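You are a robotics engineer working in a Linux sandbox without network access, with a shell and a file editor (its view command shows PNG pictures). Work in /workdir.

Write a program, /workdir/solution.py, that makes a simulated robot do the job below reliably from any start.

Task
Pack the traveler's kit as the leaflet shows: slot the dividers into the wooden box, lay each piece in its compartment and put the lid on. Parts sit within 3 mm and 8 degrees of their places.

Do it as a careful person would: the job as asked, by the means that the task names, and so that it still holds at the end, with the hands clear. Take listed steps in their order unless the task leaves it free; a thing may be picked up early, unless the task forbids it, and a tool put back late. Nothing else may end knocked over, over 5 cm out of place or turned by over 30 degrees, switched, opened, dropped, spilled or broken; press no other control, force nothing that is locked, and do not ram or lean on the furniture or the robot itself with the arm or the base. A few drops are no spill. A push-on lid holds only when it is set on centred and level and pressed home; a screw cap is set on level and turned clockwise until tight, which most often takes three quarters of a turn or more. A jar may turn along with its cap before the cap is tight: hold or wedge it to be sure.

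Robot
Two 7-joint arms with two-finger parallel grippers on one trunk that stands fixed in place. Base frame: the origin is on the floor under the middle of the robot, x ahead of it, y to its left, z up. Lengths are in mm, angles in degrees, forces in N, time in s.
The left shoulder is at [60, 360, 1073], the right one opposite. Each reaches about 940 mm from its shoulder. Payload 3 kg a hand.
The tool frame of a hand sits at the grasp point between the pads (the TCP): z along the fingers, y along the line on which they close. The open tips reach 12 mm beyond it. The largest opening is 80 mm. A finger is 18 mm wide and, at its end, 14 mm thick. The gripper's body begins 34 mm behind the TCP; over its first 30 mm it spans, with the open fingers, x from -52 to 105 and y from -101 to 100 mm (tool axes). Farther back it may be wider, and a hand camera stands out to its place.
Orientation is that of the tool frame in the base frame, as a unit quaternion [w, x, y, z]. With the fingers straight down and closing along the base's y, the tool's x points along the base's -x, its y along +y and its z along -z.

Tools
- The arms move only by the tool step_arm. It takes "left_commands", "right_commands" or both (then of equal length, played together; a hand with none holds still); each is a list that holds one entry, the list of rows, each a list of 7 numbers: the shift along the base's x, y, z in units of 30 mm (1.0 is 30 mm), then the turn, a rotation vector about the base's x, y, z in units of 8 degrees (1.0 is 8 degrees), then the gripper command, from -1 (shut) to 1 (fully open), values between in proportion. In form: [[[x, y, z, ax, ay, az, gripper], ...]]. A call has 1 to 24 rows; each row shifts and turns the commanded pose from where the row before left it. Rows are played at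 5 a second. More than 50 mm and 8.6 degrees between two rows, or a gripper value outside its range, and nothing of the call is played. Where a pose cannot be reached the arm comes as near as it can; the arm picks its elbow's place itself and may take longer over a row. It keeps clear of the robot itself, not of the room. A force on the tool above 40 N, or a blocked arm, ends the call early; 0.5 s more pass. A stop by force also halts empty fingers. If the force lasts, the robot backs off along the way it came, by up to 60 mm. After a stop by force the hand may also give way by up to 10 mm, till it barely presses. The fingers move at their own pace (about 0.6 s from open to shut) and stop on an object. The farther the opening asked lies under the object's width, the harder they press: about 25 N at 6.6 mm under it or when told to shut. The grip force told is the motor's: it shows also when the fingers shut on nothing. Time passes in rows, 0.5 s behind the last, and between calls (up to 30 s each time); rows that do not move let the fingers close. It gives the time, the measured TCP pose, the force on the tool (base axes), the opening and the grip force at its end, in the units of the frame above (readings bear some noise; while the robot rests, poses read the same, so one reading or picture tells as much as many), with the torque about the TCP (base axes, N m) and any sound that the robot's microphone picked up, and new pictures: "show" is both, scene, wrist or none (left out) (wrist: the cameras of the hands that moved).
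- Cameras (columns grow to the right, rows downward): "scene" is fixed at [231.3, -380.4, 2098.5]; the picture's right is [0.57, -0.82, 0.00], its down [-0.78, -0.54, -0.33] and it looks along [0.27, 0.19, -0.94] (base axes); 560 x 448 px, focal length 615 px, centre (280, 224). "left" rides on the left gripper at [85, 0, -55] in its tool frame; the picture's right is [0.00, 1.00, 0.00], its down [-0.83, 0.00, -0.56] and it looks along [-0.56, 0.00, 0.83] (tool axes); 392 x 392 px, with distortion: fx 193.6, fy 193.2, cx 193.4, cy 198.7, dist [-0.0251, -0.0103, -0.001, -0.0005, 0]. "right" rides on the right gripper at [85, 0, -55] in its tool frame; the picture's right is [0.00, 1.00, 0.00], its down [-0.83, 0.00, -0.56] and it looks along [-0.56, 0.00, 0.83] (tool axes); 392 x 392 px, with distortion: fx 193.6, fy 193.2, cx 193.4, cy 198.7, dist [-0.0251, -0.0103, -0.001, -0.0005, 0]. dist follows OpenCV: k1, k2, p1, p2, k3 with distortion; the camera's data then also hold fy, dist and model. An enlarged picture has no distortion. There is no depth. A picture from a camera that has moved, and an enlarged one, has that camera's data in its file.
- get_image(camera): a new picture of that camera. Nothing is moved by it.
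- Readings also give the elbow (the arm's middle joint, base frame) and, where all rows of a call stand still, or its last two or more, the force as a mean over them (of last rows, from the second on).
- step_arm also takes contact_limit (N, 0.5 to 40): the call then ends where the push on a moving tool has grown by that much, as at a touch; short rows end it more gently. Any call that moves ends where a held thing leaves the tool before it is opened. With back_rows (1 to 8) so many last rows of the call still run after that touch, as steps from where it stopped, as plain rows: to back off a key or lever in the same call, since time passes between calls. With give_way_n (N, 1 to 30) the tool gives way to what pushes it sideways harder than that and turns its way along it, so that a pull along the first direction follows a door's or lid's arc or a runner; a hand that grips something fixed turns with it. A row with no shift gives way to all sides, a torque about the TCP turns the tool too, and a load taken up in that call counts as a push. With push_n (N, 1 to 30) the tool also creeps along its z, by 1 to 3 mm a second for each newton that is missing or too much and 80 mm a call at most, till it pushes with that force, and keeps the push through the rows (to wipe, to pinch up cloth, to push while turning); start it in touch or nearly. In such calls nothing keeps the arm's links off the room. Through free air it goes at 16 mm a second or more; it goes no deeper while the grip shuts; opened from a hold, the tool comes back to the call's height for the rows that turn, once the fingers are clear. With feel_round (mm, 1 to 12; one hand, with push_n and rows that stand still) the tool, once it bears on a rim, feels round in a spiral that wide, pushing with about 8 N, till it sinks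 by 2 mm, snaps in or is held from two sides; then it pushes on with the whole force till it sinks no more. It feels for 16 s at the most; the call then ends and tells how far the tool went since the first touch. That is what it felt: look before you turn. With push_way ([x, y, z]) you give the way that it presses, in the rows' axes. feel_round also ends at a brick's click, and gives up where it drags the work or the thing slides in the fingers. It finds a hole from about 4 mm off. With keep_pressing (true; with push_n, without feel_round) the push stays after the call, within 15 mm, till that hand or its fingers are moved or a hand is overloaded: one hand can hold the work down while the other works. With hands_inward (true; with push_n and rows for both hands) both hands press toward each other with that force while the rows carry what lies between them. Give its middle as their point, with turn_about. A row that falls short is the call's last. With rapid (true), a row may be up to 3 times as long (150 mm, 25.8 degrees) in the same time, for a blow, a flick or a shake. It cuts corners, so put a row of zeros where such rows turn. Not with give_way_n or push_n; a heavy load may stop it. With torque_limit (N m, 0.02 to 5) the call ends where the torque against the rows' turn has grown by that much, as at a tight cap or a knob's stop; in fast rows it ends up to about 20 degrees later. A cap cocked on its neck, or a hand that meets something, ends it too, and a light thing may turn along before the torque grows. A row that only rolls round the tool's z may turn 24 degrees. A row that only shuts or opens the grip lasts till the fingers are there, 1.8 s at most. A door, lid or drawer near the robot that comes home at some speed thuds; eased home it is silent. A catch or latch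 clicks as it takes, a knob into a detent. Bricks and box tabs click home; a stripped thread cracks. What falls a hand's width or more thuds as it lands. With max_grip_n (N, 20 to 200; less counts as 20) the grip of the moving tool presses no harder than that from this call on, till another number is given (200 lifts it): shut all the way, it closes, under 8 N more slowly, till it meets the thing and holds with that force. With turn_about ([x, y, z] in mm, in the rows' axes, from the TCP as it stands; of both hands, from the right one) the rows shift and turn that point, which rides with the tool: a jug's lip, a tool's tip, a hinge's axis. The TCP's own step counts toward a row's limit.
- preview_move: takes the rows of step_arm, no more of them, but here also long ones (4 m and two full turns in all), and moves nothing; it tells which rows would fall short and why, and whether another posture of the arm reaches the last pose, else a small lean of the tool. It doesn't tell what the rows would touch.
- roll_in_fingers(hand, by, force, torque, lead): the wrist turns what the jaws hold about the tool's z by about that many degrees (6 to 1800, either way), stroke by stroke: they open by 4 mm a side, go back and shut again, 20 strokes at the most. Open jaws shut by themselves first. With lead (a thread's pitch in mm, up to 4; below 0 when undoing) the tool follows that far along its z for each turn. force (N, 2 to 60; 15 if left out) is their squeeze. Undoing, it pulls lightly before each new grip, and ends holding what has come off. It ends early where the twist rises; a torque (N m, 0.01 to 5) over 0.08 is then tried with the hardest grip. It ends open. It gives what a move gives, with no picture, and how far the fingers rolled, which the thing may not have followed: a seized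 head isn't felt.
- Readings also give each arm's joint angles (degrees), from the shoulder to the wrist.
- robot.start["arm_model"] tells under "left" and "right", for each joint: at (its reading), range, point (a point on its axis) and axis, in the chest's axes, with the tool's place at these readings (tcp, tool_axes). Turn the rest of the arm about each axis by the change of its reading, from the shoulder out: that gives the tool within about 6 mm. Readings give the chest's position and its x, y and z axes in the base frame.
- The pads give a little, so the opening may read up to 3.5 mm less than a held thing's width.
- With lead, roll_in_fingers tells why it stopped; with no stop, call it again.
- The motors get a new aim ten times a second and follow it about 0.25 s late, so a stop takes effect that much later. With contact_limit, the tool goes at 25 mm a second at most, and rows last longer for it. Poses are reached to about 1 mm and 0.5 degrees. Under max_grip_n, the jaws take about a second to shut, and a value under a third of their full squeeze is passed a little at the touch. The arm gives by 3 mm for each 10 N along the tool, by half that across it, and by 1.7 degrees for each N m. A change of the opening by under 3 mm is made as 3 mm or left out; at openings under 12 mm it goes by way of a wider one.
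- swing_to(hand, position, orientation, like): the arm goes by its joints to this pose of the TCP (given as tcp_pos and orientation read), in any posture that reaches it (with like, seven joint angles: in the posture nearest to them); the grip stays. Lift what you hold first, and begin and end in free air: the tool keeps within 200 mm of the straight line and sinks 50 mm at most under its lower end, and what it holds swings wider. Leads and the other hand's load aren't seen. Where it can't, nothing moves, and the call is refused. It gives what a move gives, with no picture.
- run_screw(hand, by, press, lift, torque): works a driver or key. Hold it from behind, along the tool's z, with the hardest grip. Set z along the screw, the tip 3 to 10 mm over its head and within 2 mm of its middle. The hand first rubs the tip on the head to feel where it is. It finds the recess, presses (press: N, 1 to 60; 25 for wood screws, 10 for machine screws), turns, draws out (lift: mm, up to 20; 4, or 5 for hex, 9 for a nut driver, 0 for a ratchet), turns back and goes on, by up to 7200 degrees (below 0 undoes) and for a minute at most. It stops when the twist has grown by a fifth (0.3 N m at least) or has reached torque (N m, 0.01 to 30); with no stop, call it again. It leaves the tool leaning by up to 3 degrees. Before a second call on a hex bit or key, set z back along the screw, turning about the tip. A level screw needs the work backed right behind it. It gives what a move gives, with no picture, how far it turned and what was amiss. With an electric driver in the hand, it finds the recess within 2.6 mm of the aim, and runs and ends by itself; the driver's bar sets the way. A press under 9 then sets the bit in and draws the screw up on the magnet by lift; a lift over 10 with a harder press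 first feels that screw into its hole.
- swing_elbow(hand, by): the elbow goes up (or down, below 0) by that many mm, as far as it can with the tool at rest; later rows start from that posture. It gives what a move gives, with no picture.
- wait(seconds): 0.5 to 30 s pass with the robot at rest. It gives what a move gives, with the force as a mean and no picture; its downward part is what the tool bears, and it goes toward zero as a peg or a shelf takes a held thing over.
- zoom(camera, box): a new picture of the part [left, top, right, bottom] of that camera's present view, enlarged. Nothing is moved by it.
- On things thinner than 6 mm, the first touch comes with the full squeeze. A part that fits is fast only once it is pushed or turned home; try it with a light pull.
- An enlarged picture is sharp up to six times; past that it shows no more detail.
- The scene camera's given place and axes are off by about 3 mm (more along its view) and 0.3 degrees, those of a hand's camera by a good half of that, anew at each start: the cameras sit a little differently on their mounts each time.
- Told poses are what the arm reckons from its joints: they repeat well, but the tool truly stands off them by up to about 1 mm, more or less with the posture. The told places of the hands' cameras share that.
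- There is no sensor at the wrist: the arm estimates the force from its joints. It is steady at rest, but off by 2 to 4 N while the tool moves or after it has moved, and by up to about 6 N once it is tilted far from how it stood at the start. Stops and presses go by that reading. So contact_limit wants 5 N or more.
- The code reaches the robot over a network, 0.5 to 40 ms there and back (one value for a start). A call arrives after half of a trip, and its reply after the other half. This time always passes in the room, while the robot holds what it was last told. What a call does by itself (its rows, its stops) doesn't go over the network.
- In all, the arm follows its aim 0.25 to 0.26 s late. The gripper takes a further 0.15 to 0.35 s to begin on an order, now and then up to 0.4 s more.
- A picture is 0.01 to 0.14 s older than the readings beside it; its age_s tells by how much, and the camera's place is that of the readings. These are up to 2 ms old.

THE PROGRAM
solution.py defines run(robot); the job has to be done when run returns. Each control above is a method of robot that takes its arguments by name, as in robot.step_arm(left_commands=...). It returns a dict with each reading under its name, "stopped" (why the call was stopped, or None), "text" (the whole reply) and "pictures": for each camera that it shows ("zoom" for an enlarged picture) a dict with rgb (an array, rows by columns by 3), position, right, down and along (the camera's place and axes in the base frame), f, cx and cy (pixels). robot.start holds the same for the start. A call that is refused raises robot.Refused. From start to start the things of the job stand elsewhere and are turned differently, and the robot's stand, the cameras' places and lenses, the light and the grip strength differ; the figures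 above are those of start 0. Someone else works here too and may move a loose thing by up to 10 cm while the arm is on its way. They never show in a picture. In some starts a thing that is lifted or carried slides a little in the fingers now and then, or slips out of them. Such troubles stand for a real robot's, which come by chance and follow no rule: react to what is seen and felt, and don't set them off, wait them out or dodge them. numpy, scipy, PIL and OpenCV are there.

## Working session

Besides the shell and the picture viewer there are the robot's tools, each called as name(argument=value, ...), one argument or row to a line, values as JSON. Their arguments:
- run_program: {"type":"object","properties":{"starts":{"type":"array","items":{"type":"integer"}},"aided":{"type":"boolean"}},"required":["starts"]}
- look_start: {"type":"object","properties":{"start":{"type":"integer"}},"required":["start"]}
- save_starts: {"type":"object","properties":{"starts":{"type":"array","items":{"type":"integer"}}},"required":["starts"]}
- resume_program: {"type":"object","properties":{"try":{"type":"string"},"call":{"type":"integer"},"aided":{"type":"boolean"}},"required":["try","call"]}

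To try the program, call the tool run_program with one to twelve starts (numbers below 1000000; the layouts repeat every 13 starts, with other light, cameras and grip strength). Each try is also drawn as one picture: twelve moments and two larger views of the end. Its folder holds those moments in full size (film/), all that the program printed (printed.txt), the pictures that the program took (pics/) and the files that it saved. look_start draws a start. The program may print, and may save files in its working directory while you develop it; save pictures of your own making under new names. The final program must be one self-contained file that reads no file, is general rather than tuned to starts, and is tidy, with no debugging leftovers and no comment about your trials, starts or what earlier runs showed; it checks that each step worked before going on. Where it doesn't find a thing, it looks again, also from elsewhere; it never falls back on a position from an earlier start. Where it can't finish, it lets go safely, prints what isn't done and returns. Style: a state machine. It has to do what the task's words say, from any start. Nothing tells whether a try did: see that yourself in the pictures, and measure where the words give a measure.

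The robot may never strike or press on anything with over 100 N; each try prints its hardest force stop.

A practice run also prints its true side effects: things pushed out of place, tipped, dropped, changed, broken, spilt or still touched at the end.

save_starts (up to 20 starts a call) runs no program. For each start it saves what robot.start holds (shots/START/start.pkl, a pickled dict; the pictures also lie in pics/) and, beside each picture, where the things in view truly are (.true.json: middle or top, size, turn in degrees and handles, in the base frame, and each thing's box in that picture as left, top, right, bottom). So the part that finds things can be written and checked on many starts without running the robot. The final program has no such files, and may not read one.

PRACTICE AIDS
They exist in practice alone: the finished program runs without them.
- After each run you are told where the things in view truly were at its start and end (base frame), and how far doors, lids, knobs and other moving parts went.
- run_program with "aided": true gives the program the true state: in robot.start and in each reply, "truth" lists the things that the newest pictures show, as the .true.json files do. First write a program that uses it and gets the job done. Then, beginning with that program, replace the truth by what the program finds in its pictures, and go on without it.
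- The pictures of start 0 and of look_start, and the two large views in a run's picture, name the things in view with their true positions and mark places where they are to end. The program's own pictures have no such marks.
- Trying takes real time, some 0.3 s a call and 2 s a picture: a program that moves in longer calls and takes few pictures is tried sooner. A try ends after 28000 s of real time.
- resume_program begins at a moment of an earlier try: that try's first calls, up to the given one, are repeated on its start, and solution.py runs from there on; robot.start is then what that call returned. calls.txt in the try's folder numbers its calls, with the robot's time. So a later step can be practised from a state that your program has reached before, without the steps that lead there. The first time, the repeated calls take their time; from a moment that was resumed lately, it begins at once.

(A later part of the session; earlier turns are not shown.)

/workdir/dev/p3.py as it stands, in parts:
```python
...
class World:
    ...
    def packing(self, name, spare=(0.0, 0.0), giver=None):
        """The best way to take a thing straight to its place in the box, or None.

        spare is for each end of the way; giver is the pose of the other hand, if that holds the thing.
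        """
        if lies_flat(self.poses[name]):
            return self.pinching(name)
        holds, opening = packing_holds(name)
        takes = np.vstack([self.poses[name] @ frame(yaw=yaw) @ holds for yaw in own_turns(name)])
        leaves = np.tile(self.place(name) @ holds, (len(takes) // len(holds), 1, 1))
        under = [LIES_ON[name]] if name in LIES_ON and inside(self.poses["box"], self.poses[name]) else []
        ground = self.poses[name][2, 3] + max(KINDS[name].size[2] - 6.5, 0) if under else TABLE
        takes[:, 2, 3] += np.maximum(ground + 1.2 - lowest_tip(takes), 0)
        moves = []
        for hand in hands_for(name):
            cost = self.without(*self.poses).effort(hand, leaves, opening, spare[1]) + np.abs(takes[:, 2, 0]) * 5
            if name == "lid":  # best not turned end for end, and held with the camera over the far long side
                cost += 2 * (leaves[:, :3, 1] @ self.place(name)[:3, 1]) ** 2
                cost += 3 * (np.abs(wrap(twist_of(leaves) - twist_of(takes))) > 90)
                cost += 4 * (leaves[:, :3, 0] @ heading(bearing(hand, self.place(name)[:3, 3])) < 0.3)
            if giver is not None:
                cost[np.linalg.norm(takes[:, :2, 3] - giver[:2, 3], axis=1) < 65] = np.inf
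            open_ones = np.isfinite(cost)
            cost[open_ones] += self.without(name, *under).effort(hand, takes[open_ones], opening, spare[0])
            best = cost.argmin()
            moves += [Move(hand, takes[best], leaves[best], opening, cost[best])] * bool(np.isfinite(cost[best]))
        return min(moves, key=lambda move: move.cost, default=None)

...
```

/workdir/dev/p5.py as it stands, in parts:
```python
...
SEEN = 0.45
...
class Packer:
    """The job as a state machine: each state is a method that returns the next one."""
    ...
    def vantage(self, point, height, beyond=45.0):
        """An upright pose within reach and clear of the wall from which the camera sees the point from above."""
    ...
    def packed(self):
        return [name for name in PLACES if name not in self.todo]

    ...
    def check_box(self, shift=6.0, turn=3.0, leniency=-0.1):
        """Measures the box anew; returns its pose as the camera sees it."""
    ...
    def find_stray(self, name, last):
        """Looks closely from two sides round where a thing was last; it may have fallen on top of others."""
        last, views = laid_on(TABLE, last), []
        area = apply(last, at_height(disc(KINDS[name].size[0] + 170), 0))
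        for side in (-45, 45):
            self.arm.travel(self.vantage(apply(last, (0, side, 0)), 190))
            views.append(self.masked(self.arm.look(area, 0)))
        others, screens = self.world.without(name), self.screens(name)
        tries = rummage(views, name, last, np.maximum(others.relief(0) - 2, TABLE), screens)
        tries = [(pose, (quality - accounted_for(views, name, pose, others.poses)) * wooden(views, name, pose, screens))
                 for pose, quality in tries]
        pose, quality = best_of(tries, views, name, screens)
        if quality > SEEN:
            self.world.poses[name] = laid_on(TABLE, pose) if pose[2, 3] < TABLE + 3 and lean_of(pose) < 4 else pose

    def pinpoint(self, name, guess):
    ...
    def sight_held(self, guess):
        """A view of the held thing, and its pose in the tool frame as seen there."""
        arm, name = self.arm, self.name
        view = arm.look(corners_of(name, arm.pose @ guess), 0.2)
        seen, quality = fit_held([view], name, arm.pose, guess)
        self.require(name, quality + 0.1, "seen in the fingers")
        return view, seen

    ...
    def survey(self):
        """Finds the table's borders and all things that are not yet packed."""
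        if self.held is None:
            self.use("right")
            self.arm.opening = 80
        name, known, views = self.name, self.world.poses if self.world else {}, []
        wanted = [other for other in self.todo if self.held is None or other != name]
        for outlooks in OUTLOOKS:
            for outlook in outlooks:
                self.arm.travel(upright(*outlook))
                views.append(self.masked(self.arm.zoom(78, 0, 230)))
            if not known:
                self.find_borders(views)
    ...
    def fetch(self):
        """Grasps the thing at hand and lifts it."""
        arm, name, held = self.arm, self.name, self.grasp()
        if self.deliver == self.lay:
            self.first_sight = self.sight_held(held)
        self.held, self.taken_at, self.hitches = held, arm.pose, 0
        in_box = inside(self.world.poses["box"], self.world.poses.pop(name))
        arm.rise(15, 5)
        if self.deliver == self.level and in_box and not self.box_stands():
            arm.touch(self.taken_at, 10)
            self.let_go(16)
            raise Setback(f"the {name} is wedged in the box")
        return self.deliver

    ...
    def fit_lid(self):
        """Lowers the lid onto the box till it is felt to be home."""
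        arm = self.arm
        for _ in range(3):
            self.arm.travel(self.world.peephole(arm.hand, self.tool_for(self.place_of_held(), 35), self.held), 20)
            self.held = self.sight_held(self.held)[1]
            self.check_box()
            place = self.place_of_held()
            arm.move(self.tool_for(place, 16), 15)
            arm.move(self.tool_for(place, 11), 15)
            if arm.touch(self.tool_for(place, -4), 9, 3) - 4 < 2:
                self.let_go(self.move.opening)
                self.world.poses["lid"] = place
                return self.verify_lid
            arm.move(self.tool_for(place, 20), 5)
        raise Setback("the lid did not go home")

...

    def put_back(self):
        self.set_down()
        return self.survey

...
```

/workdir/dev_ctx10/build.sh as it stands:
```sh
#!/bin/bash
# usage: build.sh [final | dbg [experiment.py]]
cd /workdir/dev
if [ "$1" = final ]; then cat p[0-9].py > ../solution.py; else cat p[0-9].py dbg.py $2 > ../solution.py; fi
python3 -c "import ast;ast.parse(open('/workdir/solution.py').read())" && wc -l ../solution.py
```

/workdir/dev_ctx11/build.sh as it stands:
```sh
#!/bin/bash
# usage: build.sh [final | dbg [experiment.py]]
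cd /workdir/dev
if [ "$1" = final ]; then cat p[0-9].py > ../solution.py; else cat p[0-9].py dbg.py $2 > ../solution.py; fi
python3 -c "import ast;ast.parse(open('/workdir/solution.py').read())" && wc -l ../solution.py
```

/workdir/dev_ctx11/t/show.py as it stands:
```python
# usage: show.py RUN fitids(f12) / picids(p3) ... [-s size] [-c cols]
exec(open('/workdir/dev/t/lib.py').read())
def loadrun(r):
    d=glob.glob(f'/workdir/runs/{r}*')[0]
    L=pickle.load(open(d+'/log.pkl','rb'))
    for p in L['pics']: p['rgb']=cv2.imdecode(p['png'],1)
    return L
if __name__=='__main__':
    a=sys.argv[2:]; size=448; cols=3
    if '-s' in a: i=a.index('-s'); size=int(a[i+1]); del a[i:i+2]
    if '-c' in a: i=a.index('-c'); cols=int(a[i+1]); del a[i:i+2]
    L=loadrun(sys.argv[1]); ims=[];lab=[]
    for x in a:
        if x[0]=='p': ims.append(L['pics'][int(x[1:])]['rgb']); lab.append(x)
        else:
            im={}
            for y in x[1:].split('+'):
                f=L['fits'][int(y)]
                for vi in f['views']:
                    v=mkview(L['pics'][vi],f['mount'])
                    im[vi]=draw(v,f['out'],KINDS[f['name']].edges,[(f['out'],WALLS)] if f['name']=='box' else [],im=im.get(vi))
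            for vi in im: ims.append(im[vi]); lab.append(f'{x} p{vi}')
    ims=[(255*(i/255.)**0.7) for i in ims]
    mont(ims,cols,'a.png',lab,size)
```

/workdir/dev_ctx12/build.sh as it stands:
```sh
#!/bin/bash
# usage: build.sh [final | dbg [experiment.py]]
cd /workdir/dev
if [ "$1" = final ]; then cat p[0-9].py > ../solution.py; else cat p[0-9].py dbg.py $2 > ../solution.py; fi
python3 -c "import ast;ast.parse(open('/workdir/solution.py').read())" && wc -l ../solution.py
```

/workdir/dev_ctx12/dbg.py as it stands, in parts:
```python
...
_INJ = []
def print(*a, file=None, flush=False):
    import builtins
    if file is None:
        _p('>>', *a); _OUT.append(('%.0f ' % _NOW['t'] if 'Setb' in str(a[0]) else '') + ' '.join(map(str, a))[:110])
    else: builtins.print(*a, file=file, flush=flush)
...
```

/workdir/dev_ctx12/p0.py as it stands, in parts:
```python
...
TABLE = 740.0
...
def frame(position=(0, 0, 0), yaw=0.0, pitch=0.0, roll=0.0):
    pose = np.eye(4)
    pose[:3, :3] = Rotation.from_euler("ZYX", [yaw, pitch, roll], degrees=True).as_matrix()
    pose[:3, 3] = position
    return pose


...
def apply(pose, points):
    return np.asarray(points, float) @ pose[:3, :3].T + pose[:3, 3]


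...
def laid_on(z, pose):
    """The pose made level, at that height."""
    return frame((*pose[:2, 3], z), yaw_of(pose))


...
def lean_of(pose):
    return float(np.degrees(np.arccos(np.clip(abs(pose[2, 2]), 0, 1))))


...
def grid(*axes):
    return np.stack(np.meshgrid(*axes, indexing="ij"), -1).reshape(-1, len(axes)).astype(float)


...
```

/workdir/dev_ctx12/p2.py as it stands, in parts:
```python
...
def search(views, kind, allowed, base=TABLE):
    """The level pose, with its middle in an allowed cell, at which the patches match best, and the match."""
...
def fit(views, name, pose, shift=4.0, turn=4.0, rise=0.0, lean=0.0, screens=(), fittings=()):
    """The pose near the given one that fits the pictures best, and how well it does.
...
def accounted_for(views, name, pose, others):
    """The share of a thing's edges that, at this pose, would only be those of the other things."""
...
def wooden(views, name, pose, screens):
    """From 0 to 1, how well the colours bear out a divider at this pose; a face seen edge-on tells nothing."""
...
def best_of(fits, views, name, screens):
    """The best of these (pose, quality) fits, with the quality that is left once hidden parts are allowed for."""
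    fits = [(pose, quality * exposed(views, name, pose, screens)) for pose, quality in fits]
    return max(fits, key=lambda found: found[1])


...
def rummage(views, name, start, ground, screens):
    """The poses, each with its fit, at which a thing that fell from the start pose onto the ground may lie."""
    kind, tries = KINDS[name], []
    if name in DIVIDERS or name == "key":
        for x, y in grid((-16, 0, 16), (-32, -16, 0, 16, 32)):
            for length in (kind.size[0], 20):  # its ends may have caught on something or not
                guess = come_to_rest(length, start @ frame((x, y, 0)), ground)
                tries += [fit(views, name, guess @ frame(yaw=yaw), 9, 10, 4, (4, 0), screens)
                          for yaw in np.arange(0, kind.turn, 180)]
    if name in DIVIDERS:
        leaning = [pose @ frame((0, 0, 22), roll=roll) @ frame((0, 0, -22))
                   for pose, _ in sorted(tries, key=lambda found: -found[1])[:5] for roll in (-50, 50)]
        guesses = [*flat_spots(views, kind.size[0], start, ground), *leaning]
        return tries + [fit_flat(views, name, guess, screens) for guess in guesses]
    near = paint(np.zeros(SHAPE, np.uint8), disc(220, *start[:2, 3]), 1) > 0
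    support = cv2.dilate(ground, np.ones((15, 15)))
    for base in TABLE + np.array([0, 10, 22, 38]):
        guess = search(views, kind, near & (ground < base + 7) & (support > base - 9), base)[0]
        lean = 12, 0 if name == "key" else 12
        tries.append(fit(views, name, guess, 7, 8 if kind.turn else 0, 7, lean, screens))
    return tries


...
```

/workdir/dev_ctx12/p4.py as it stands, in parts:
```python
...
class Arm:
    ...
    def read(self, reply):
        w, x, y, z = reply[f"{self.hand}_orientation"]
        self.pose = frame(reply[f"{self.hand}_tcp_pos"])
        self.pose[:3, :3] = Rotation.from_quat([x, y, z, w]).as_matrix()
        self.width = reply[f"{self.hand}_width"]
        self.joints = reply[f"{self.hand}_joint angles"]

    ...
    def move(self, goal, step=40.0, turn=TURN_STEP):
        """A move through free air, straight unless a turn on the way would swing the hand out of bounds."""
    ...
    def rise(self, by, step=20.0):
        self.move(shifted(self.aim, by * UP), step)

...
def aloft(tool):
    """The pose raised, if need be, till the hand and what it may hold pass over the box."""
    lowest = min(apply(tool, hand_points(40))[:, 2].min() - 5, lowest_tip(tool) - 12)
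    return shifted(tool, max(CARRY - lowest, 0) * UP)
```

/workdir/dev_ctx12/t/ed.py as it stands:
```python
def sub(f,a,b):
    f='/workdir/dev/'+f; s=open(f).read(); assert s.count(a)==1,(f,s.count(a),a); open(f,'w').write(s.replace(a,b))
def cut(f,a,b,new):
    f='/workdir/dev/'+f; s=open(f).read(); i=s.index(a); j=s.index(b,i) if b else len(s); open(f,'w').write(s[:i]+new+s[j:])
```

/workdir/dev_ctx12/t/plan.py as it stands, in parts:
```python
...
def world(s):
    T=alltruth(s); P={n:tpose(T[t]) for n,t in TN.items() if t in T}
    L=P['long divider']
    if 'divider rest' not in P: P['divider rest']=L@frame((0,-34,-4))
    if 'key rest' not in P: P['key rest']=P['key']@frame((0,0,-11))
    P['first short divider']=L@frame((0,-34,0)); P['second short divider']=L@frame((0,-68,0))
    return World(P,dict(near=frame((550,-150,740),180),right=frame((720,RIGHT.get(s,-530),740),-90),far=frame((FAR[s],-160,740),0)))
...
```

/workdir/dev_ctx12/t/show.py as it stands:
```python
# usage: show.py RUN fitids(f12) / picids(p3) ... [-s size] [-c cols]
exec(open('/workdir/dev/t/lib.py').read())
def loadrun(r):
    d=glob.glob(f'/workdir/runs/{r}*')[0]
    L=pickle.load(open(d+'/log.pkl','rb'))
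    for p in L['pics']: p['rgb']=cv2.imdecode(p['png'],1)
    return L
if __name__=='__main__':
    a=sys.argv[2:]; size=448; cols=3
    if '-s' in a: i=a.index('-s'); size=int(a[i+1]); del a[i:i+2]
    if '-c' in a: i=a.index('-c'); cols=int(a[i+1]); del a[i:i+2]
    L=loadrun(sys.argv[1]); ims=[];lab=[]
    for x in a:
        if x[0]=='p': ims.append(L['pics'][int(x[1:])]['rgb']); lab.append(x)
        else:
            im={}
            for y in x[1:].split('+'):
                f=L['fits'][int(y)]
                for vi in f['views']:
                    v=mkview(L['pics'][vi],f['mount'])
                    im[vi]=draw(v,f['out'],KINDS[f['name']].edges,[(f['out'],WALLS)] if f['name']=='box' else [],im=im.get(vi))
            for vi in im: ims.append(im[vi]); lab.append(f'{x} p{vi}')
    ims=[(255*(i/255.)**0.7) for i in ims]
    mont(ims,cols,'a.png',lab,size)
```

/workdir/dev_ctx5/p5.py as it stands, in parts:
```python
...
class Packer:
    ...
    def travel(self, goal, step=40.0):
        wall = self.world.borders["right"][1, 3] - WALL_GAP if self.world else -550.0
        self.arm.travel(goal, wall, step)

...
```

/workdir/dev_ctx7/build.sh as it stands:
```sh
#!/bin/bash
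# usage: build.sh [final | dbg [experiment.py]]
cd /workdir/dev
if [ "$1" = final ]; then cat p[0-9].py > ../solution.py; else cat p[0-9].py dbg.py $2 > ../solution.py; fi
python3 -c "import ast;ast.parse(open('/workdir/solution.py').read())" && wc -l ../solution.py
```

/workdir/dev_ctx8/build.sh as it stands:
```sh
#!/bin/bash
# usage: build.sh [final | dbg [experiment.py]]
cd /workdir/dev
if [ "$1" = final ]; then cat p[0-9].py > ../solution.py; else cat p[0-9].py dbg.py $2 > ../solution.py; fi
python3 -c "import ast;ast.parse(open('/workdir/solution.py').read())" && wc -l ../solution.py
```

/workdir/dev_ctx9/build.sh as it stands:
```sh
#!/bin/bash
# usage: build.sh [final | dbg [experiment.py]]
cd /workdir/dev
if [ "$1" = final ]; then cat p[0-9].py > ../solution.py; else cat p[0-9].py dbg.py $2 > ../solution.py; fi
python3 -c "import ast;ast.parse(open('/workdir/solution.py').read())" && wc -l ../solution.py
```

```bash
cd /workdir && awk '$1>=1095' runs/054_start180/log.txt | cut -c1-210 | grep -v swing; grep -h -A14 "STATE hook" runs/054_start{137,45,66,72}/log.txt | grep -E "hook|contact_limit|ident|#.* n[12][0-9] " | cut -c1-200
```

```text
1098.6 #847 step_ l n15 [806.8, 129.0, 889.6] yaw -131.2 lean 12.5 w 40.0 F [1.1, 2.0, 0.7] q [5, 49, 17, 77, -18, 44, -104, 312]   
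1102.5 #849 step_ l n11 [809.0, 128.5, 890.3] yaw 164.3 lean 16.3 w 40.0 F [1.0, 1.5, 0.2] q [5, 48, 16, 80, -18, 38, -169, 312]   
1104.6 #851 step_ l n2 [809.1, 128.3, 829.7] yaw 164.3 lean 16.2 w 40.0 F [1.0, 1.7, 0.5] q [15, 53, 3, 79, -4, 32, -176, 279]   
1105.6   fit306 lid v[164] q1.00 [809.7 127.9 740. ] 84.3/0.0 moved [0.  0.7 0. ] -0.0 err [ -0.3   0.9 -10.5] -179.7 tilt 0
1106.9 #854 step_ l n3 [808.4, 128.4, 787.7] yaw 164.2 lean 16.2 w 37.0 F [1.2, 2.3, 1.0] q [15, 58, 3, 77, -5, 29, -176, 277]   
1108.6 #855 step_ l n6 [808.5, 128.1, 770.3] yaw 164.2 lean 16.2 w 37.0 F [1.3, 2.3, 1.3] q [15, 60, 3, 76, -5, 28, -175, 276] {'contact_limit': 10}  
1109.7 #856 step_ l n1 [808.5, 128.2, 770.3] yaw 164.2 lean 16.2 w 21.2 F [2.2, 1.2, 1.1] q [15, 60, 3, 76, -5, 28, -175, 276]   
1111.1 #857 step_ l n4 [808.1, 128.3, 784.1] yaw 164.3 lean 16.0 w 21.2 F [1.6, 1.7, -1.0] q [14, 58, 3, 77, -6, 29, -175, 277]   
1111.1 STATE fit_lid lid
1112.5 #858 step_ l n4 [808.4, 128.1, 838.8] yaw 164.3 lean 16.0 w 21.2 F [1.4, 2.1, -1.6] q [15, 52, 3, 80, -4, 33, -176, 278]   
1115.0 #859 step_ l n12 [711.2, -1.3, 839.6] yaw 172.1 lean 16.2 w 0.0 F [1.4, 2.0, 0.2] q [33, 45, -4, 92, -6, 28, -152, 211]  stopped in row 10 (left hand): the held thing left the tool; the commanded pose is
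1115.0 SETBACK the held thing slipped out of the fingers
1115.0 >> Setback: the held thing slipped out of the fingers.
1115.0 STATE recover lid
1116.1 #860 step_ l n3 [711.2, -1.3, 839.6] yaw 172.0 lean 16.1 w 0.0 F [1.0, 2.3, 0.3] q [33, 45, -4, 92, -6, 29, -152, 211]   
1117.7 #861 step_ l n3 [711.2, -1.3, 839.5] yaw 172.0 lean 16.1 w 38.0 F [1.0, 2.2, 0.2] q [33, 45, -4, 92, -6, 29, -152, 211]   
1118.4 #862 step_ l n1 [711.2, -1.3, 839.6] yaw 172.0 lean 16.1 w 38.0 F [1.0, 2.2, 0.2] q [33, 45, -4, 92, -6, 29, -152, 211]   
1119.1 #863 step_ l n1 [711.2, -1.3, 839.6] yaw 172.0 lean 16.1 w 38.0 F [1.0, 2.2, 0.2] q [33, 45, -4, 92, -6, 29, -152, 211]   
1119.1 STATE survey lid
1121.1 #864 step_ l n7 [710.8, -1.1, 1050.2] yaw 172.0 lean 16.1 w 38.0 F [1.8, 2.8, -0.4] q [32, 28, -3, 86, -6, 50, -155, 244]   
1123.6 #865 step_ l n10 [623.9, 132.1, 1049.6] yaw -129.9 lean 11.1 w 38.0 F [2.6, 2.4, 0.7] q [33, 6, -10, 117, -2, 46, -106, 310]   
1127.9 #867 step_ l n13 [507.0, 311.2, 1050.0] yaw -51.7 lean 4.5 w 38.0 F [1.3, 0.8, 0.8] q [13, -18, -6, 142, -2, 51, -44, 373]   
1130.2 #868 step_ l n9 [429.7, 429.9, 1050.0] yaw 0.1 lean 0.2 w 38.0 F [1.9, 1.2, 0.6] q [-5, -29, -5, 151, -3, 58, -8, 360]   
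1131.4 #869 step_ r n3 [480.4, -339.2, 1085.0] yaw 0.2 lean 0.3 w 79.8 F [-0.3, -0.9, 0.7] q [19, -24, -15, 140, -7, 63, 8, -398]   
1134.5 #870 step_ r n13 [566.9, 37.8, 1085.3] yaw 38.3 lean 0.3 w 79.8 F [-1.7, -1.3, 0.2] q [36, 16, 3, 95, -1, 69, 0, -258]   
1138.7 #874 step_ r n8 [672.9, -161.5, 1085.4] yaw 17.9 lean 0.1 w 79.8 F [-0.1, -1.2, 0.9] q [30, 17, -14, 95, 4, 69, -3, -293]   
1141.5 #877 step_ r n6 [705.0, -347.8, 1085.0] yaw -1.9 lean 0.3 w 79.8 F [-0.4, -1.3, 1.0] q [21, 18, -23, 94, 8, 69, -2, -329]   
1143.7 #879 step_ r n2 [705.1, -380.9, 1084.9] yaw -1.9 lean 0.1 w 79.8 F [0.6, -1.4, 1.5] q [2, 17, -5, 94, 2, 69, -1, -360]   
1144.8   fit307 box v[165, 166, 167] q0.63 [ 740.8 -123.2  739.1] 93.7/0.0 moved [ 8.3 -4.1 -0.9] -5.3 err [ 0.8  0.8 -0.9] -0.3 tilt 0
1144.8   fit308 lid v[165, 166, 167] q0.25 [7.188e+02 1.000e-01 7.400e+02] 93.8/0.0 moved [ 1.5 -6.5  0. ] 1.6 err [-13.2 -25.9 -41.5] -178.2 tilt 16
1144.8   fit309 divider rest v[165, 166, 167] q0.69 [602.2 121.9 740. ] 91.2/0.0 moved [-0.4 -0.2  0. ] 0.2 
1144.8   fit310 key rest v[165, 166, 167] q0.80 [ 629.5 -158.8  740. ] 90.3/0.0 moved [0.  0.2 0. ] 0.0 
1144.8   fit311 lid v[165, 166, 167] q0.37 [741.1  20.3 740. ] 95.1/0.0 moved [0.4 0.9 0. ] 2.1 err [  9.1  -5.7 -41.5] -176.9 tilt 16
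1144.8   fit312 lid v[165, 166, 167] q0.25 [610.1 -30.8 740. ] 92.5/0.0 moved [ 4.9 -6.4  0. ] -0.5 err [-121.9  -56.8  -41.5] -179.5 tilt 16
1144.8   fit313 lid v[165, 166, 167] q0.25 [ 656.3 -463.2  740. ] -0.2/0.0 moved [0.3 0.8 0. ] -0.2 err [ -75.7 -489.2  -41.5] 87.8 tilt 16
1144.8 STATE choose lid
1144.8 STATE plan_packing lid
1150.9 #882 step_ r n8 [480.1, -339.7, 1084.1] yaw -0.1 lean 0.4 w 79.8 F [0.2, -1.8, -0.2] q [5, -23, -2, 141, -1, 62, 4, -367]   
1152.0 #883 step_ r n3 [479.4, -340.1, 1020.4] yaw -0.1 lean 0.2 w 79.8 F [-0.3, -2.2, 1.5] q [5, -18, -2, 146, -1, 52, 3, -365]   
1152.0 STATE fetch lid
1154.3 #884 step_ l n9 [597.5, 211.1, 1049.9] yaw 46.9 lean 14.9 w 40.9 F [0.9, 1.2, 1.4] q [3, 2, 9, 120, 17, 58, 48, 343]   
1156.5 #885 step_ l n8 [741.0, 22.4, 1050.1] yaw 85.0 lean 28.0 w 40.9 F [2.0, 2.8, 1.8] q [14, 37, 10, 73, 23, 64, 97, 286]   
1159.6 #887 step_ l n7 [741.6, 22.6, 831.4] yaw 84.9 lean 28.2 w 40.9 F [2.0, 1.0, 1.7] q [20, 52, 2, 77, 35, 48, 83, 253]   
1160.6   fit314 lid v[168] q0.40 [736.3  21.4 740. ] 95.7/0.0 moved [1.5 4.7 0. ] 0.6 err [  4.3  -4.6 -41.5] -176.3 tilt 16
1161.8 #890 step_ l n3 [738.5, 23.4, 797.7] yaw 85.9 lean 28.2 w 36.8 F [-3.4, 2.1, 16.5] q [20, 55, 3, 78, 36, 43, 81, 250]   
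1163.1 #891 step_ l n6 [737.9, 23.6, 797.7] yaw 85.9 lean 28.2 w 37.7 F [0.4, 1.4, 5.6] q [20, 55, 3, 78, 36, 43, 81, 250] {'contact_limit': 10} stopped in row 4 (left hand): the force on the tool changed by as
1164.5 #892 step_ l n9 [737.6, 24.1, 798.0] yaw 85.8 lean 27.9 w 38.2 F [3.0, 1.5, 2.8] q [20, 55, 3, 78, 36, 44, 82, 250] {'contact_limit': 10} stopped in row 4 (left hand): the force on the tool changed by as
1164.5 SETBACK the fingers met something on their way down to the lid
1164.5 >> Setback: the fingers met something on their way down to the lid.
1164.5 STATE recover lid
1164.5 STATE finish lid
1166.6 #893 step_ l n8 [736.0, 23.8, 1048.7] yaw 85.7 lean 27.8 w 38.0 F [1.7, 1.2, 1.1] q [21, 35, 0, 76, 30, 64, 95, 271]   
1167.3 #894 step_ l n1 [736.6, 24.1, 1050.1] yaw 85.7 lean 27.9 w 38.0 F [2.2, 1.4, 1.1] q [21, 35, 0, 75, 30, 64, 95, 272]   
1169.5 #895 step_ l n8 [583.2, 227.5, 1050.0] yaw 43.8 lean 14.0 w 38.0 F [2.3, 1.3, 1.2] q [14, -1, -3, 124, 17, 57, 44, 346]   
1171.6 #896 step_ l n8 [430.0, 430.1, 1049.7] yaw -0.1 lean 0.2 w 38.0 F [0.5, 1.2, 0.8] q [4, -30, -14, 151, -8, 58, -4, 386]   
1172.5 >> Not done: lid
 592.3 STATE hook red tape
 599.4 #486 step_ r n12 [809.8, -349.8, 961.1] yaw 118.8 lean 13.0 w 20.2 F [-1.0, -0.1, 0.4] q [-4, 36, 7, 87, -10, 45, -110, -368]   
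 608.7 #492 step_ r n7 [935.9, -440.4, 764.0] yaw 165.0 lean 34.0 w 20.2 F [-1.0, -1.1, 0.2] q [-3, 85, -5, 37, -5, 25, -163, -384] {'contact_limit': 5}  
 612.8 #493 step_ r n18 [882.2, -396.1, 764.4] yaw 165.0 lean 34.0 w 20.2 F [-0.2, -0.8, 0.4] q [5, 67, -10, 73, -4, 8, -158, -347]   
 852.1 STATE hook red tape
 860.7 #659 step_ r n12 [806.9, -156.7, 969.3] yaw 139.9 lean 13.0 w 79.9 F [-1.7, 1.4, 1.5] q [12, 40, 5, 79, -7, 49, -120, -297]   
 869.2 #664 step_ r n7 [912.8, -160.3, 763.3] yaw -174.8 lean 30.8 w 79.9 F [-0.1, 0.7, 0.4] q [14, 85, -2, 36, -6, 29, -166, -283] {'contact_limit': 5}  
 874.5 #665 step_ r n24 [894.5, -260.0, 764.2] yaw -174.8 lean 30.9 w 79.9 F [-0.3, 2.0, 0.4] q [6, 70, 1, 64, -5, 15, -174, -325]   
 877.3 #666 step_ r n11 [888.6, -298.6, 764.6] yaw -174.8 lean 30.9 w 79.9 F [-1.9, 1.4, 0.6] q [2, 68, 3, 68, -6, 13, -178, -346]   
 920.2 STATE hook red tape
 928.8 #712 step_ r n7 [933.2, -439.0, 764.0] yaw -10.0 lean 31.1 w 20.4 F [2.3, -0.1, 0.1] q [-1, 85, -10, 36, 9, 29, 4, -380] {'contact_limit': 5}  
 933.0 #713 step_ r n18 [880.0, -393.9, 763.5] yaw -10.0 lean 31.1 w 20.4 F [2.4, 0.5, 0.4] q [7, 67, -12, 72, 14, 12, 3, -337]   
 940.2   ident239 red tape v[129] q0.97 [ 880.3 -411.4  740. ] -0.0/0.0 moved [0.8 0.2 0. ] 0.0 err [0.3 1.6 0.5] 22.0 tilt 0
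```

```bash
cd /workdir && ls dev dev/t; cat dev/inj1.py dev/inj2.py; for f in dev/ex*.py; do echo "== $f"; cat $f | head -40; done 2>/dev/null | head -120; python3 dev/t/show.py 054_start180 p165 p166 p168 -s 420; grep -B1 -h "STATE recover lid" runs/0[2-5]*/log.txt | grep Setb | sed 's/.*>> //' | sort | uniq -c; echo; grep -h -A1 ">> Setback: the held thing slipped" runs/0[2-5]*/log.txt | grep STATE | sed 's/.*recover//' | sort | uniq -c
```

```text
dev:
build.sh
d2.pkl
d3.pkl
d4.pkl
dbg.py
e1.py
e2.py
e3.py
e4.py
e5.py
e6.py
inj1.py
inj2.py
layouts.py
mont.py
p0.py
p1.py
p2.py
p3.py
p4.py
p5.py
p5_old.txt
t
x0.py
x1.py
x2.py
x3.py
x4.py
xh.py
xlid.py
xs.py

dev/t:
bend.py
bias.py
box.py
boxalias.py
boxreg.py
col.py
dims.py
dims2.py
dims3.py
dims4.py
dims5.py
dragmc.py
ed.py
end033.txt
endchk.py
ev.py
heldturn.py
heldturn2.py
heldturn3.py
hues.py
key.py
key2.py
key3.py
key4.py
leaf.py
lg.sh
lib.py
lidstat.py
marg.py
near.py
path.py
pieceerr.py
plan.py
planall.sh
pv.py
q.py
q6.py
q7.py
qs.py
qs2.py
qs3.py
refit.py
reg.py
rum.py
scan.py
seal.py
seal2.py
shapes.py
shapes2.py
show.py
simplan.py
surv.py
surveys.pkl
svreg.py
track.py
wall.py
wallmap.py
wid.py
wr.py
zs.py
MOST_SETBACKS = 14
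_run0 = _run
def experiment(robot):
    rng = np.random.default_rng(int(abs(robot.start['left_tcp_pos'][0]) * 10 + abs(robot.start['right_tcp_pos'][1]) * 1000))
    _INJ.append(['long divider', 'slot', int(rng.integers(9, 16))])
    _INJ.append([['bee tin', 'tree tin', 'teal tape'][rng.integers(3)], 'lay', int(rng.integers(3, 16))])
    _INJ.append(['key', 'lay', int(rng.integers(2, 9))])
    _INJ.append(['lid', 'fit_lid', int(rng.integers(2, 8))])
    print(str(_INJ))
    _run0(robot)
MOST_SETBACKS = 8
_run0 = _run
def experiment(robot):
    rng = np.random.default_rng(int(abs(robot.start['left_tcp_pos'][0]) * 10 + abs(robot.start['right_tcp_pos'][1]) * 1000))
    for n in DIVIDERS: _INJ.append([n, 'level', int(rng.integers(3, 12))])
    print(str([i[2] for i in _INJ]))
    ch = Packer.choose
    def choose(s):
        if not s.unchecked and s.todo[0] == 'bee tin': print('dividers done'); s.todo = []; return s.finish
        return ch(s)
    Packer.choose = choose
    _run0(robot)
== dev/ex*.py
      1 Setback: no way to the lid was found.
      1 Setback: the box is not where it was.
      2 Setback: the fingers met something on their way down to the lid.
      3 Setback: the held thing slipped out of the fingers.
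      5 Setback: the left arm was stopped: out of reach.
      1 Setback: the lid is not seen in the fingers.
      2 Setback: the lid is not where it was.
      8 Setback: the right arm was stopped: out of reach.

      4  bee tin
     13  first short divider
      3  lid
     28  long divider
      3  manila tags
      1  pink tickets
      3  red tape
     13  second short divider
      3  stamp box
      4  teal tape
      2  tree tin
```

View /workdir/view/a.png

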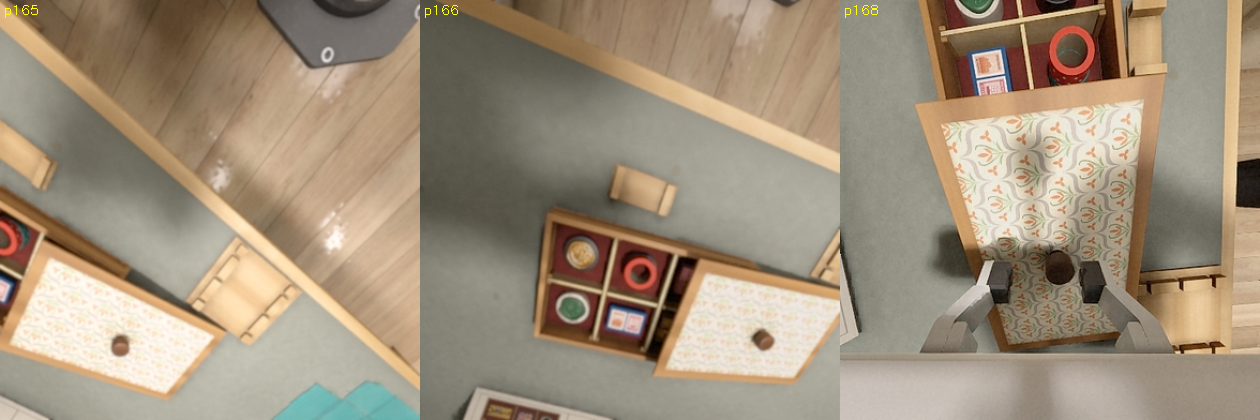

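```bash
cd /workdir && python3 - <<'E'
exec(open('/workdir/dev/t/ed.py').read())
sub('p2.py','''    support = cv2.dilate(ground, np.ones((15, 15)))
''','''    if name == "lid":
        for base in TABLE + np.array([0, 22, 38]):
            guess = search(views, kind, near, base)[0]
            for pitch, roll in grid((-14, 0, 14), (-24, -12, 0, 12, 24)) if base > TABLE else [(0, 0)]:
                rough, _ = fit(views, name, guess @ frame(pitch=pitch, roll=roll), 16, 6, 10, 7)
                tries.append(fit(views, name, rough, 5, 2, 5, 3))
        return tries
    support = cv2.dilate(ground, np.ones((15, 15)))
''')
sub('p5.py','''            self.arm.travel(self.vantage(apply(last, (0, side, 0)), 190))
''','''            self.arm.travel(self.vantage(apply(last, (0, side, 0)), 250 if name == "lid" else 190))
''')
sub('p5.py','''        tries = [(pose, (quality - accounted_for(views, name, pose, others.poses)) * wooden(views, name, pose, screens))
                 for pose, quality in tries]
        pose, quality = best_of(tries, views, name, screens)
        if quality > SEEN:
            self.world.poses[name] = laid_on(TABLE, pose) if pose[2, 3] < TABLE + 3 and lean_of(pose) < 4 else pose
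''','''        if name != "lid":  # whose edges may well lie over those of the box
            tries = [(pose, (quality - accounted_for(views, name, pose, others.poses))
                      * wooden(views, name, pose, screens)) for pose, quality in tries]
        pose, quality = best_of(tries, views, name, screens)
        if quality > SEEN:
            self.world.poses[name] = laid_on(TABLE, pose) if pose[2, 3] < TABLE + 3 and lean_of(pose) < 4 else pose
        return quality > SEEN
''')
sub('p5.py','''        """Finds the table's borders and all things that are not yet packed."""
''','''        """Finds the table's borders and all things that are not yet packed."""
        if self.name == "lid" and self.world.poses.get("lid", frame())[2, 3] > TABLE + 5:
            return self.seek_lid
''')
sub('p5.py','''    def put_back(self):
''','''    def seek_lid(self):
        """Looks for a lid that has come down on the box or beside it; the box itself may then be hidden."""
        last = self.world.poses["lid"]
        self.arm.opening = 80
        if self.find_stray("lid", last):
            return self.choose
        self.world.poses["lid"] = laid_on(TABLE, last)
        return self.survey

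    def put_back(self):
''')
sub('p5.py','''        arm.rise(15, 5)
        if self.deliver''','''        arm.rise(15, 5)
        if name == "lid":  # it may hang aslant
            arm.rise(45)
        if self.deliver''')
sub('p5.py','''            self.held = self.sight_held(self.held)[1]
            self.check_box()
''','''            self.held = self.sight_held(self.held)[1]
            self.check_box(12, 5)
''')
E
awk 'length>120' dev/p?.py; cat dev/xlid.py; grep -n "STATE choose red\|STATE choose tree\|STATE choose bee\|STATE plan_packing lid" runs/054_start180/log.txt | tail -3; for s in 137 193 45 66 72 180; do grep -B8 -m1 "STATE plan_packing lid" runs/054_start$s/log.txt | grep "#" | tail -1 | cut -c1-60;  grep -A3 -m1 "STATE plan_packing lid" runs/054_start$s/log.txt | grep "#" | head -1 | cut -c1-60; done
```

```text
def experiment(robot):
    st = dict(robot.r.wait(seconds=0.5)); st['pictures'] = {h: robot.r.get_image(camera=h)['pictures'][h] for h in ('left', 'right')}
    robot.start = st
    P = Packer(robot); P.todo = ['lid']; P.arm = P.right; P.unchecked = ['bee tin']
    P.arm.move(aloft(P.arm.aim))
    state = P.survey
    while state:
        try: state = state()
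        except (Setback, robot.Refused) as e:
            print(f"Setback: {e}."); state = P.recover
    print(P.todo)
1089:1061.7 STATE plan_packing lid
1105:1085.8 STATE plan_packing lid
1152:1144.8 STATE plan_packing lid
 732.3 #613 step_ r n1 [764.5, -48.5, 880.0] yaw 23.8 lean 0
 735.5 #618 step_ r n5 [764.5, -49.2, 1020.2] yaw 23.8 lean 
 760.9 #632 step_ r n3 [747.5, -225.2, 880.1] yaw 10.8 lean 
 763.9 #637 step_ r n5 [747.1, -225.7, 1019.9] yaw 10.8 lean
1026.7 #802 step_ r n2 [792.8, -124.8, 879.1] yaw 17.9 lean 
1029.8 #807 step_ r n5 [793.2, -124.4, 1019.3] yaw 17.9 lean
 759.7 #614 step_ r n5 [715.3, 37.5, 1019.7] yaw 31.3 lean 0
1053.4 #837 step_ r n5 [762.2, -44.7, 1019.3] yaw 24.2 lean 
1060.7 #821 step_ r n2 [754.7, -195.0, 879.7] yaw 13.4 lean 
1063.8 #826 step_ r n5 [755.1, -194.5, 1020.2] yaw 13.4 lean
```

```bash
cd /workdir && cat > dev/xlid2.py <<'E'
MOST_SETBACKS = 12
def experiment(robot):
    st = dict(robot.r.wait(seconds=0.5)); st['pictures'] = {h: robot.r.get_image(camera=h)['pictures'][h] for h in ('left', 'right')}
    robot.start = st
    rng = np.random.default_rng(int(abs(st['right_tcp_pos'][0]) * 10 + abs(st['right_tcp_pos'][1]) * 1000) + 0)
    for lo, hi in ((5, 14), (3, 12), (10, 26), (14, 34)): _INJ.append(['lid', 'fit_lid', int(rng.integers(lo, hi))])
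    print(str([i[2] for i in _INJ]))
    P = Packer(robot); P.todo = ['lid']; P.arm = P.right
    P.arm.move(aloft(P.arm.aim))
    state = P.survey
    while state:
        try: state = state()
        except (Setback, robot.Refused) as e:
            print(f"Setback: {e}."); state = P.recover
    print(P.todo)
E
dev/build.sh dbg xlid2.py
```

```text
2434 ../solution.py
```

resume_program(
  try="054_start180",
  call=826,
  aided=true,
)

```text
start 180: the program ran to its end; ended at 1437 s after 230 calls; force stops 0; side effects: none; picture: runs/055_start180/film.png
truly, at the start (base frame, mm): keepsake box middle [800.0, -153.0, 760.0], turned 43.0 degrees; long divider middle [637.0, 121.0, 755.0], turned -89.0 degrees; short divider middle [569.0, 120.0, 755.0], turned -89.0 degrees; short divider middle [603.0, 120.0, 755.0], turned -89.0 degrees; bee seal tin middle [570.0, -193.0, 748.0], turned -122.0 degrees; tree seal tin middle [805.0, -473.0, 748.0], turned 10.0 degrees; teal washi tape middle [684.0, -462.0, 747.0], turned -25.0 degrees; postage stamp box middle [651.0, -357.0, 748.0], turned 68.0 degrees; pink ticket bundle middle [609.0, -70.0, 748.0], turned 13.0 degrees; manila tag bundle middle [883.0, -423.0, 747.0], turned 5.0 degrees; red washi tape middle [842.0, -347.0, 747.0], turned -36.0 degrees; little brass key middle [631.0, -161.0, 753.0], turned -90.0 degrees; keepsake box lid middle [810.0, 127.0, 756.0], turned -96.0 degrees; divider rest middle [603.0, 120.0, 746.0], turned -89.0 degrees; key rest middle [630.0, -160.0, 745.0], turned -90.0 degrees; teal box inner wall middle [735.0, 327.0, 741.0], turned to -0.0 degrees (shut 90.0, open 0.0)
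truly, at the end (base frame, mm): keepsake box middle [741.0, -125.0, 760.0], turned 94.0 degrees; long divider middle [741.0, -124.0, 756.0], turned 94.0 degrees; short divider middle [739.0, -101.0, 756.0], turned -176.0 degrees; short divider middle [743.0, -169.0, 756.0], turned -176.0 degrees; bee seal tin middle [711.0, -206.0, 753.0], turned 94.0 degrees; tree seal tin middle [779.0, -201.0, 753.0], turned 94.0 degrees; postage stamp box middle [775.0, -133.0, 753.0], turned 94.0 degrees; pink ticket bundle middle [702.0, -57.0, 753.0], turned 93.0 degrees; manila tag bundle middle [770.0, -53.0, 752.0], turned 94.0 degrees; red washi tape middle [707.0, -137.0, 767.0], turned 132.0 degrees; little brass key middle [769.0, -52.0, 762.0], turned 94.0 degrees; keepsake box lid middle [741.0, -124.0, 790.0], turned -86.0 degrees; teal box left front ear middle [607.0, 387.0, 741.0], turned to -0.0 degrees (shut 90.0, open 0.0); teal box left side middle [606.0, 489.0, 741.0], turned to 0.0 degrees (shut 90.0, open 0.0); key rest middle [630.0, -160.0, 745.0], turned -90.0 degrees; teal box left back ear middle [607.0, 590.0, 741.0], turned to 0.0 degrees (shut 90.0, open 0.0)
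truly, parts that move: teal box inner wall turns from 90 (shut) to 0 (open) degrees: -0 at the start, -0 to -0 on the way, -0 at the end; teal box left front ear turns from 90 (shut) to 0 (open) degrees: -0 at the start, -0 to -0 on the way, -0 at the end; teal box left side turns from 90 (shut) to 0 (open) degrees: 0 at the start, 0 to 0 on the way, 0 at the end; teal box left back ear turns from 90 (shut) to 0 (open) degrees: 0 at the start, 0 to 0 on the way, 0 at the end; teal box wall top turns from 90 (shut) to 0 (open) degrees: -0 at the start, -0 to -0 on the way, -0 at the end
[5, 7, 10, 23]
1166 Setback: the held thing slipped out of the fingers.
1218 Setback: the held thing slipped out of the fingers.
1278 Setback: the held thing slipped out of the fingers.
1342 Setback: the held thing slipped out of the fingers.
[]
pics 27 cpu 61
```

resume_program(
  try="054_start137",
  call=618,
  aided=true,
)

```text
start 137: the program ran to its end; ended at 1084 s after 214 calls; force stops 0; side effects: none; picture: runs/056_start137/film.png
truly, at the start (base frame, mm): keepsake box middle [782.0, -127.0, 760.0], turned -89.0 degrees; long divider middle [643.0, 134.0, 755.0], turned -95.0 degrees; short divider middle [575.0, 140.0, 755.0], turned -95.0 degrees; short divider middle [609.0, 137.0, 755.0], turned -95.0 degrees; bee seal tin middle [587.0, -448.0, 748.0], turned 6.0 degrees; tree seal tin middle [695.0, -289.0, 748.0], turned 170.0 degrees; teal washi tape middle [873.0, -305.0, 747.0], turned 47.0 degrees; postage stamp box middle [664.0, -152.0, 748.0], turned 18.0 degrees; pink ticket bundle middle [615.0, -364.0, 748.0], turned 23.0 degrees; manila tag bundle middle [720.0, -385.0, 747.0], turned -167.0 degrees; red washi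 tape middle [933.0, -458.0, 747.0], turned -34.0 degrees; little brass key middle [598.0, -66.0, 753.0], turned -65.0 degrees; keepsake box lid middle [792.0, 138.0, 756.0], turned -83.0 degrees; divider rest middle [609.0, 137.0, 746.0], turned -95.0 degrees; key rest middle [597.0, -65.0, 745.0], turned -65.0 degrees; teal box inner wall middle [735.0, 327.0, 741.0], turned to -0.0 degrees (shut 90.0, open 0.0)
truly, at the end (base frame, mm): keepsake box middle [776.0, -125.0, 760.0], turned -74.0 degrees; long divider middle [776.0, -125.0, 756.0], turned -74.0 degrees; short divider middle [782.0, -148.0, 756.0], turned -164.0 degrees; short divider middle [764.0, -82.0, 756.0], turned -164.0 degrees; bee seal tin middle [786.0, -41.0, 753.0], turned -74.0 degrees; tree seal tin middle [721.0, -59.0, 753.0], turned -74.0 degrees; postage stamp box middle [740.0, -126.0, 753.0], turned -74.0 degrees; pink ticket bundle middle [828.0, -183.0, 753.0], turned -74.0 degrees; manila tag bundle middle [762.0, -201.0, 752.0], turned -74.0 degrees; red washi tape middle [805.0, -106.0, 767.0], turned 43.0 degrees; little brass key middle [763.0, -201.0, 762.0], turned -74.0 degrees; keepsake box lid middle [777.0, -125.0, 790.0], turned -74.0 degrees; teal box left front ear middle [607.0, 387.0, 741.0], turned to -0.0 degrees (shut 90.0, open 0.0); teal box left side middle [606.0, 489.0, 741.0], turned to 0.0 degrees (shut 90.0, open 0.0); teal box left back ear middle [607.0, 590.0, 741.0], turned to 0.0 degrees (shut 90.0, open 0.0); key rest middle [597.0, -65.0, 745.0], turned -65.0 degrees
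truly, parts that move: teal box inner wall turns from 90 (shut) to 0 (open) degrees: -0 at the start, -0 to -0 on the way, -0 at the end; teal box left front ear turns from 90 (shut) to 0 (open) degrees: -0 at the start, -0 to -0 on the way, -0 at the end; teal box left side turns from 90 (shut) to 0 (open) degrees: 0 at the start, 0 to 0 on the way, 0 at the end; teal box front wall turns from 90 (shut) to 0 (open) degrees: -0 at the start, -0 to -0 on the way, -0 at the end; teal box left back ear turns from 90 (shut) to 0 (open) degrees: 0 at the start, 0 to 0 on the way, 0 at the end; teal box wall top turns from 90 (shut) to 0 (open) degrees: -0 at the start, -0 to -0 on the way, -0 at the end
[6, 9, 18, 16]
841 Setback: the held thing slipped out of the fingers.
902 Setback: the held thing slipped out of the fingers.
957 Setback: the held thing slipped out of the fingers.
1011 Setback: the held thing slipped out of the fingers.
[]
pics 29 cpu 60
```

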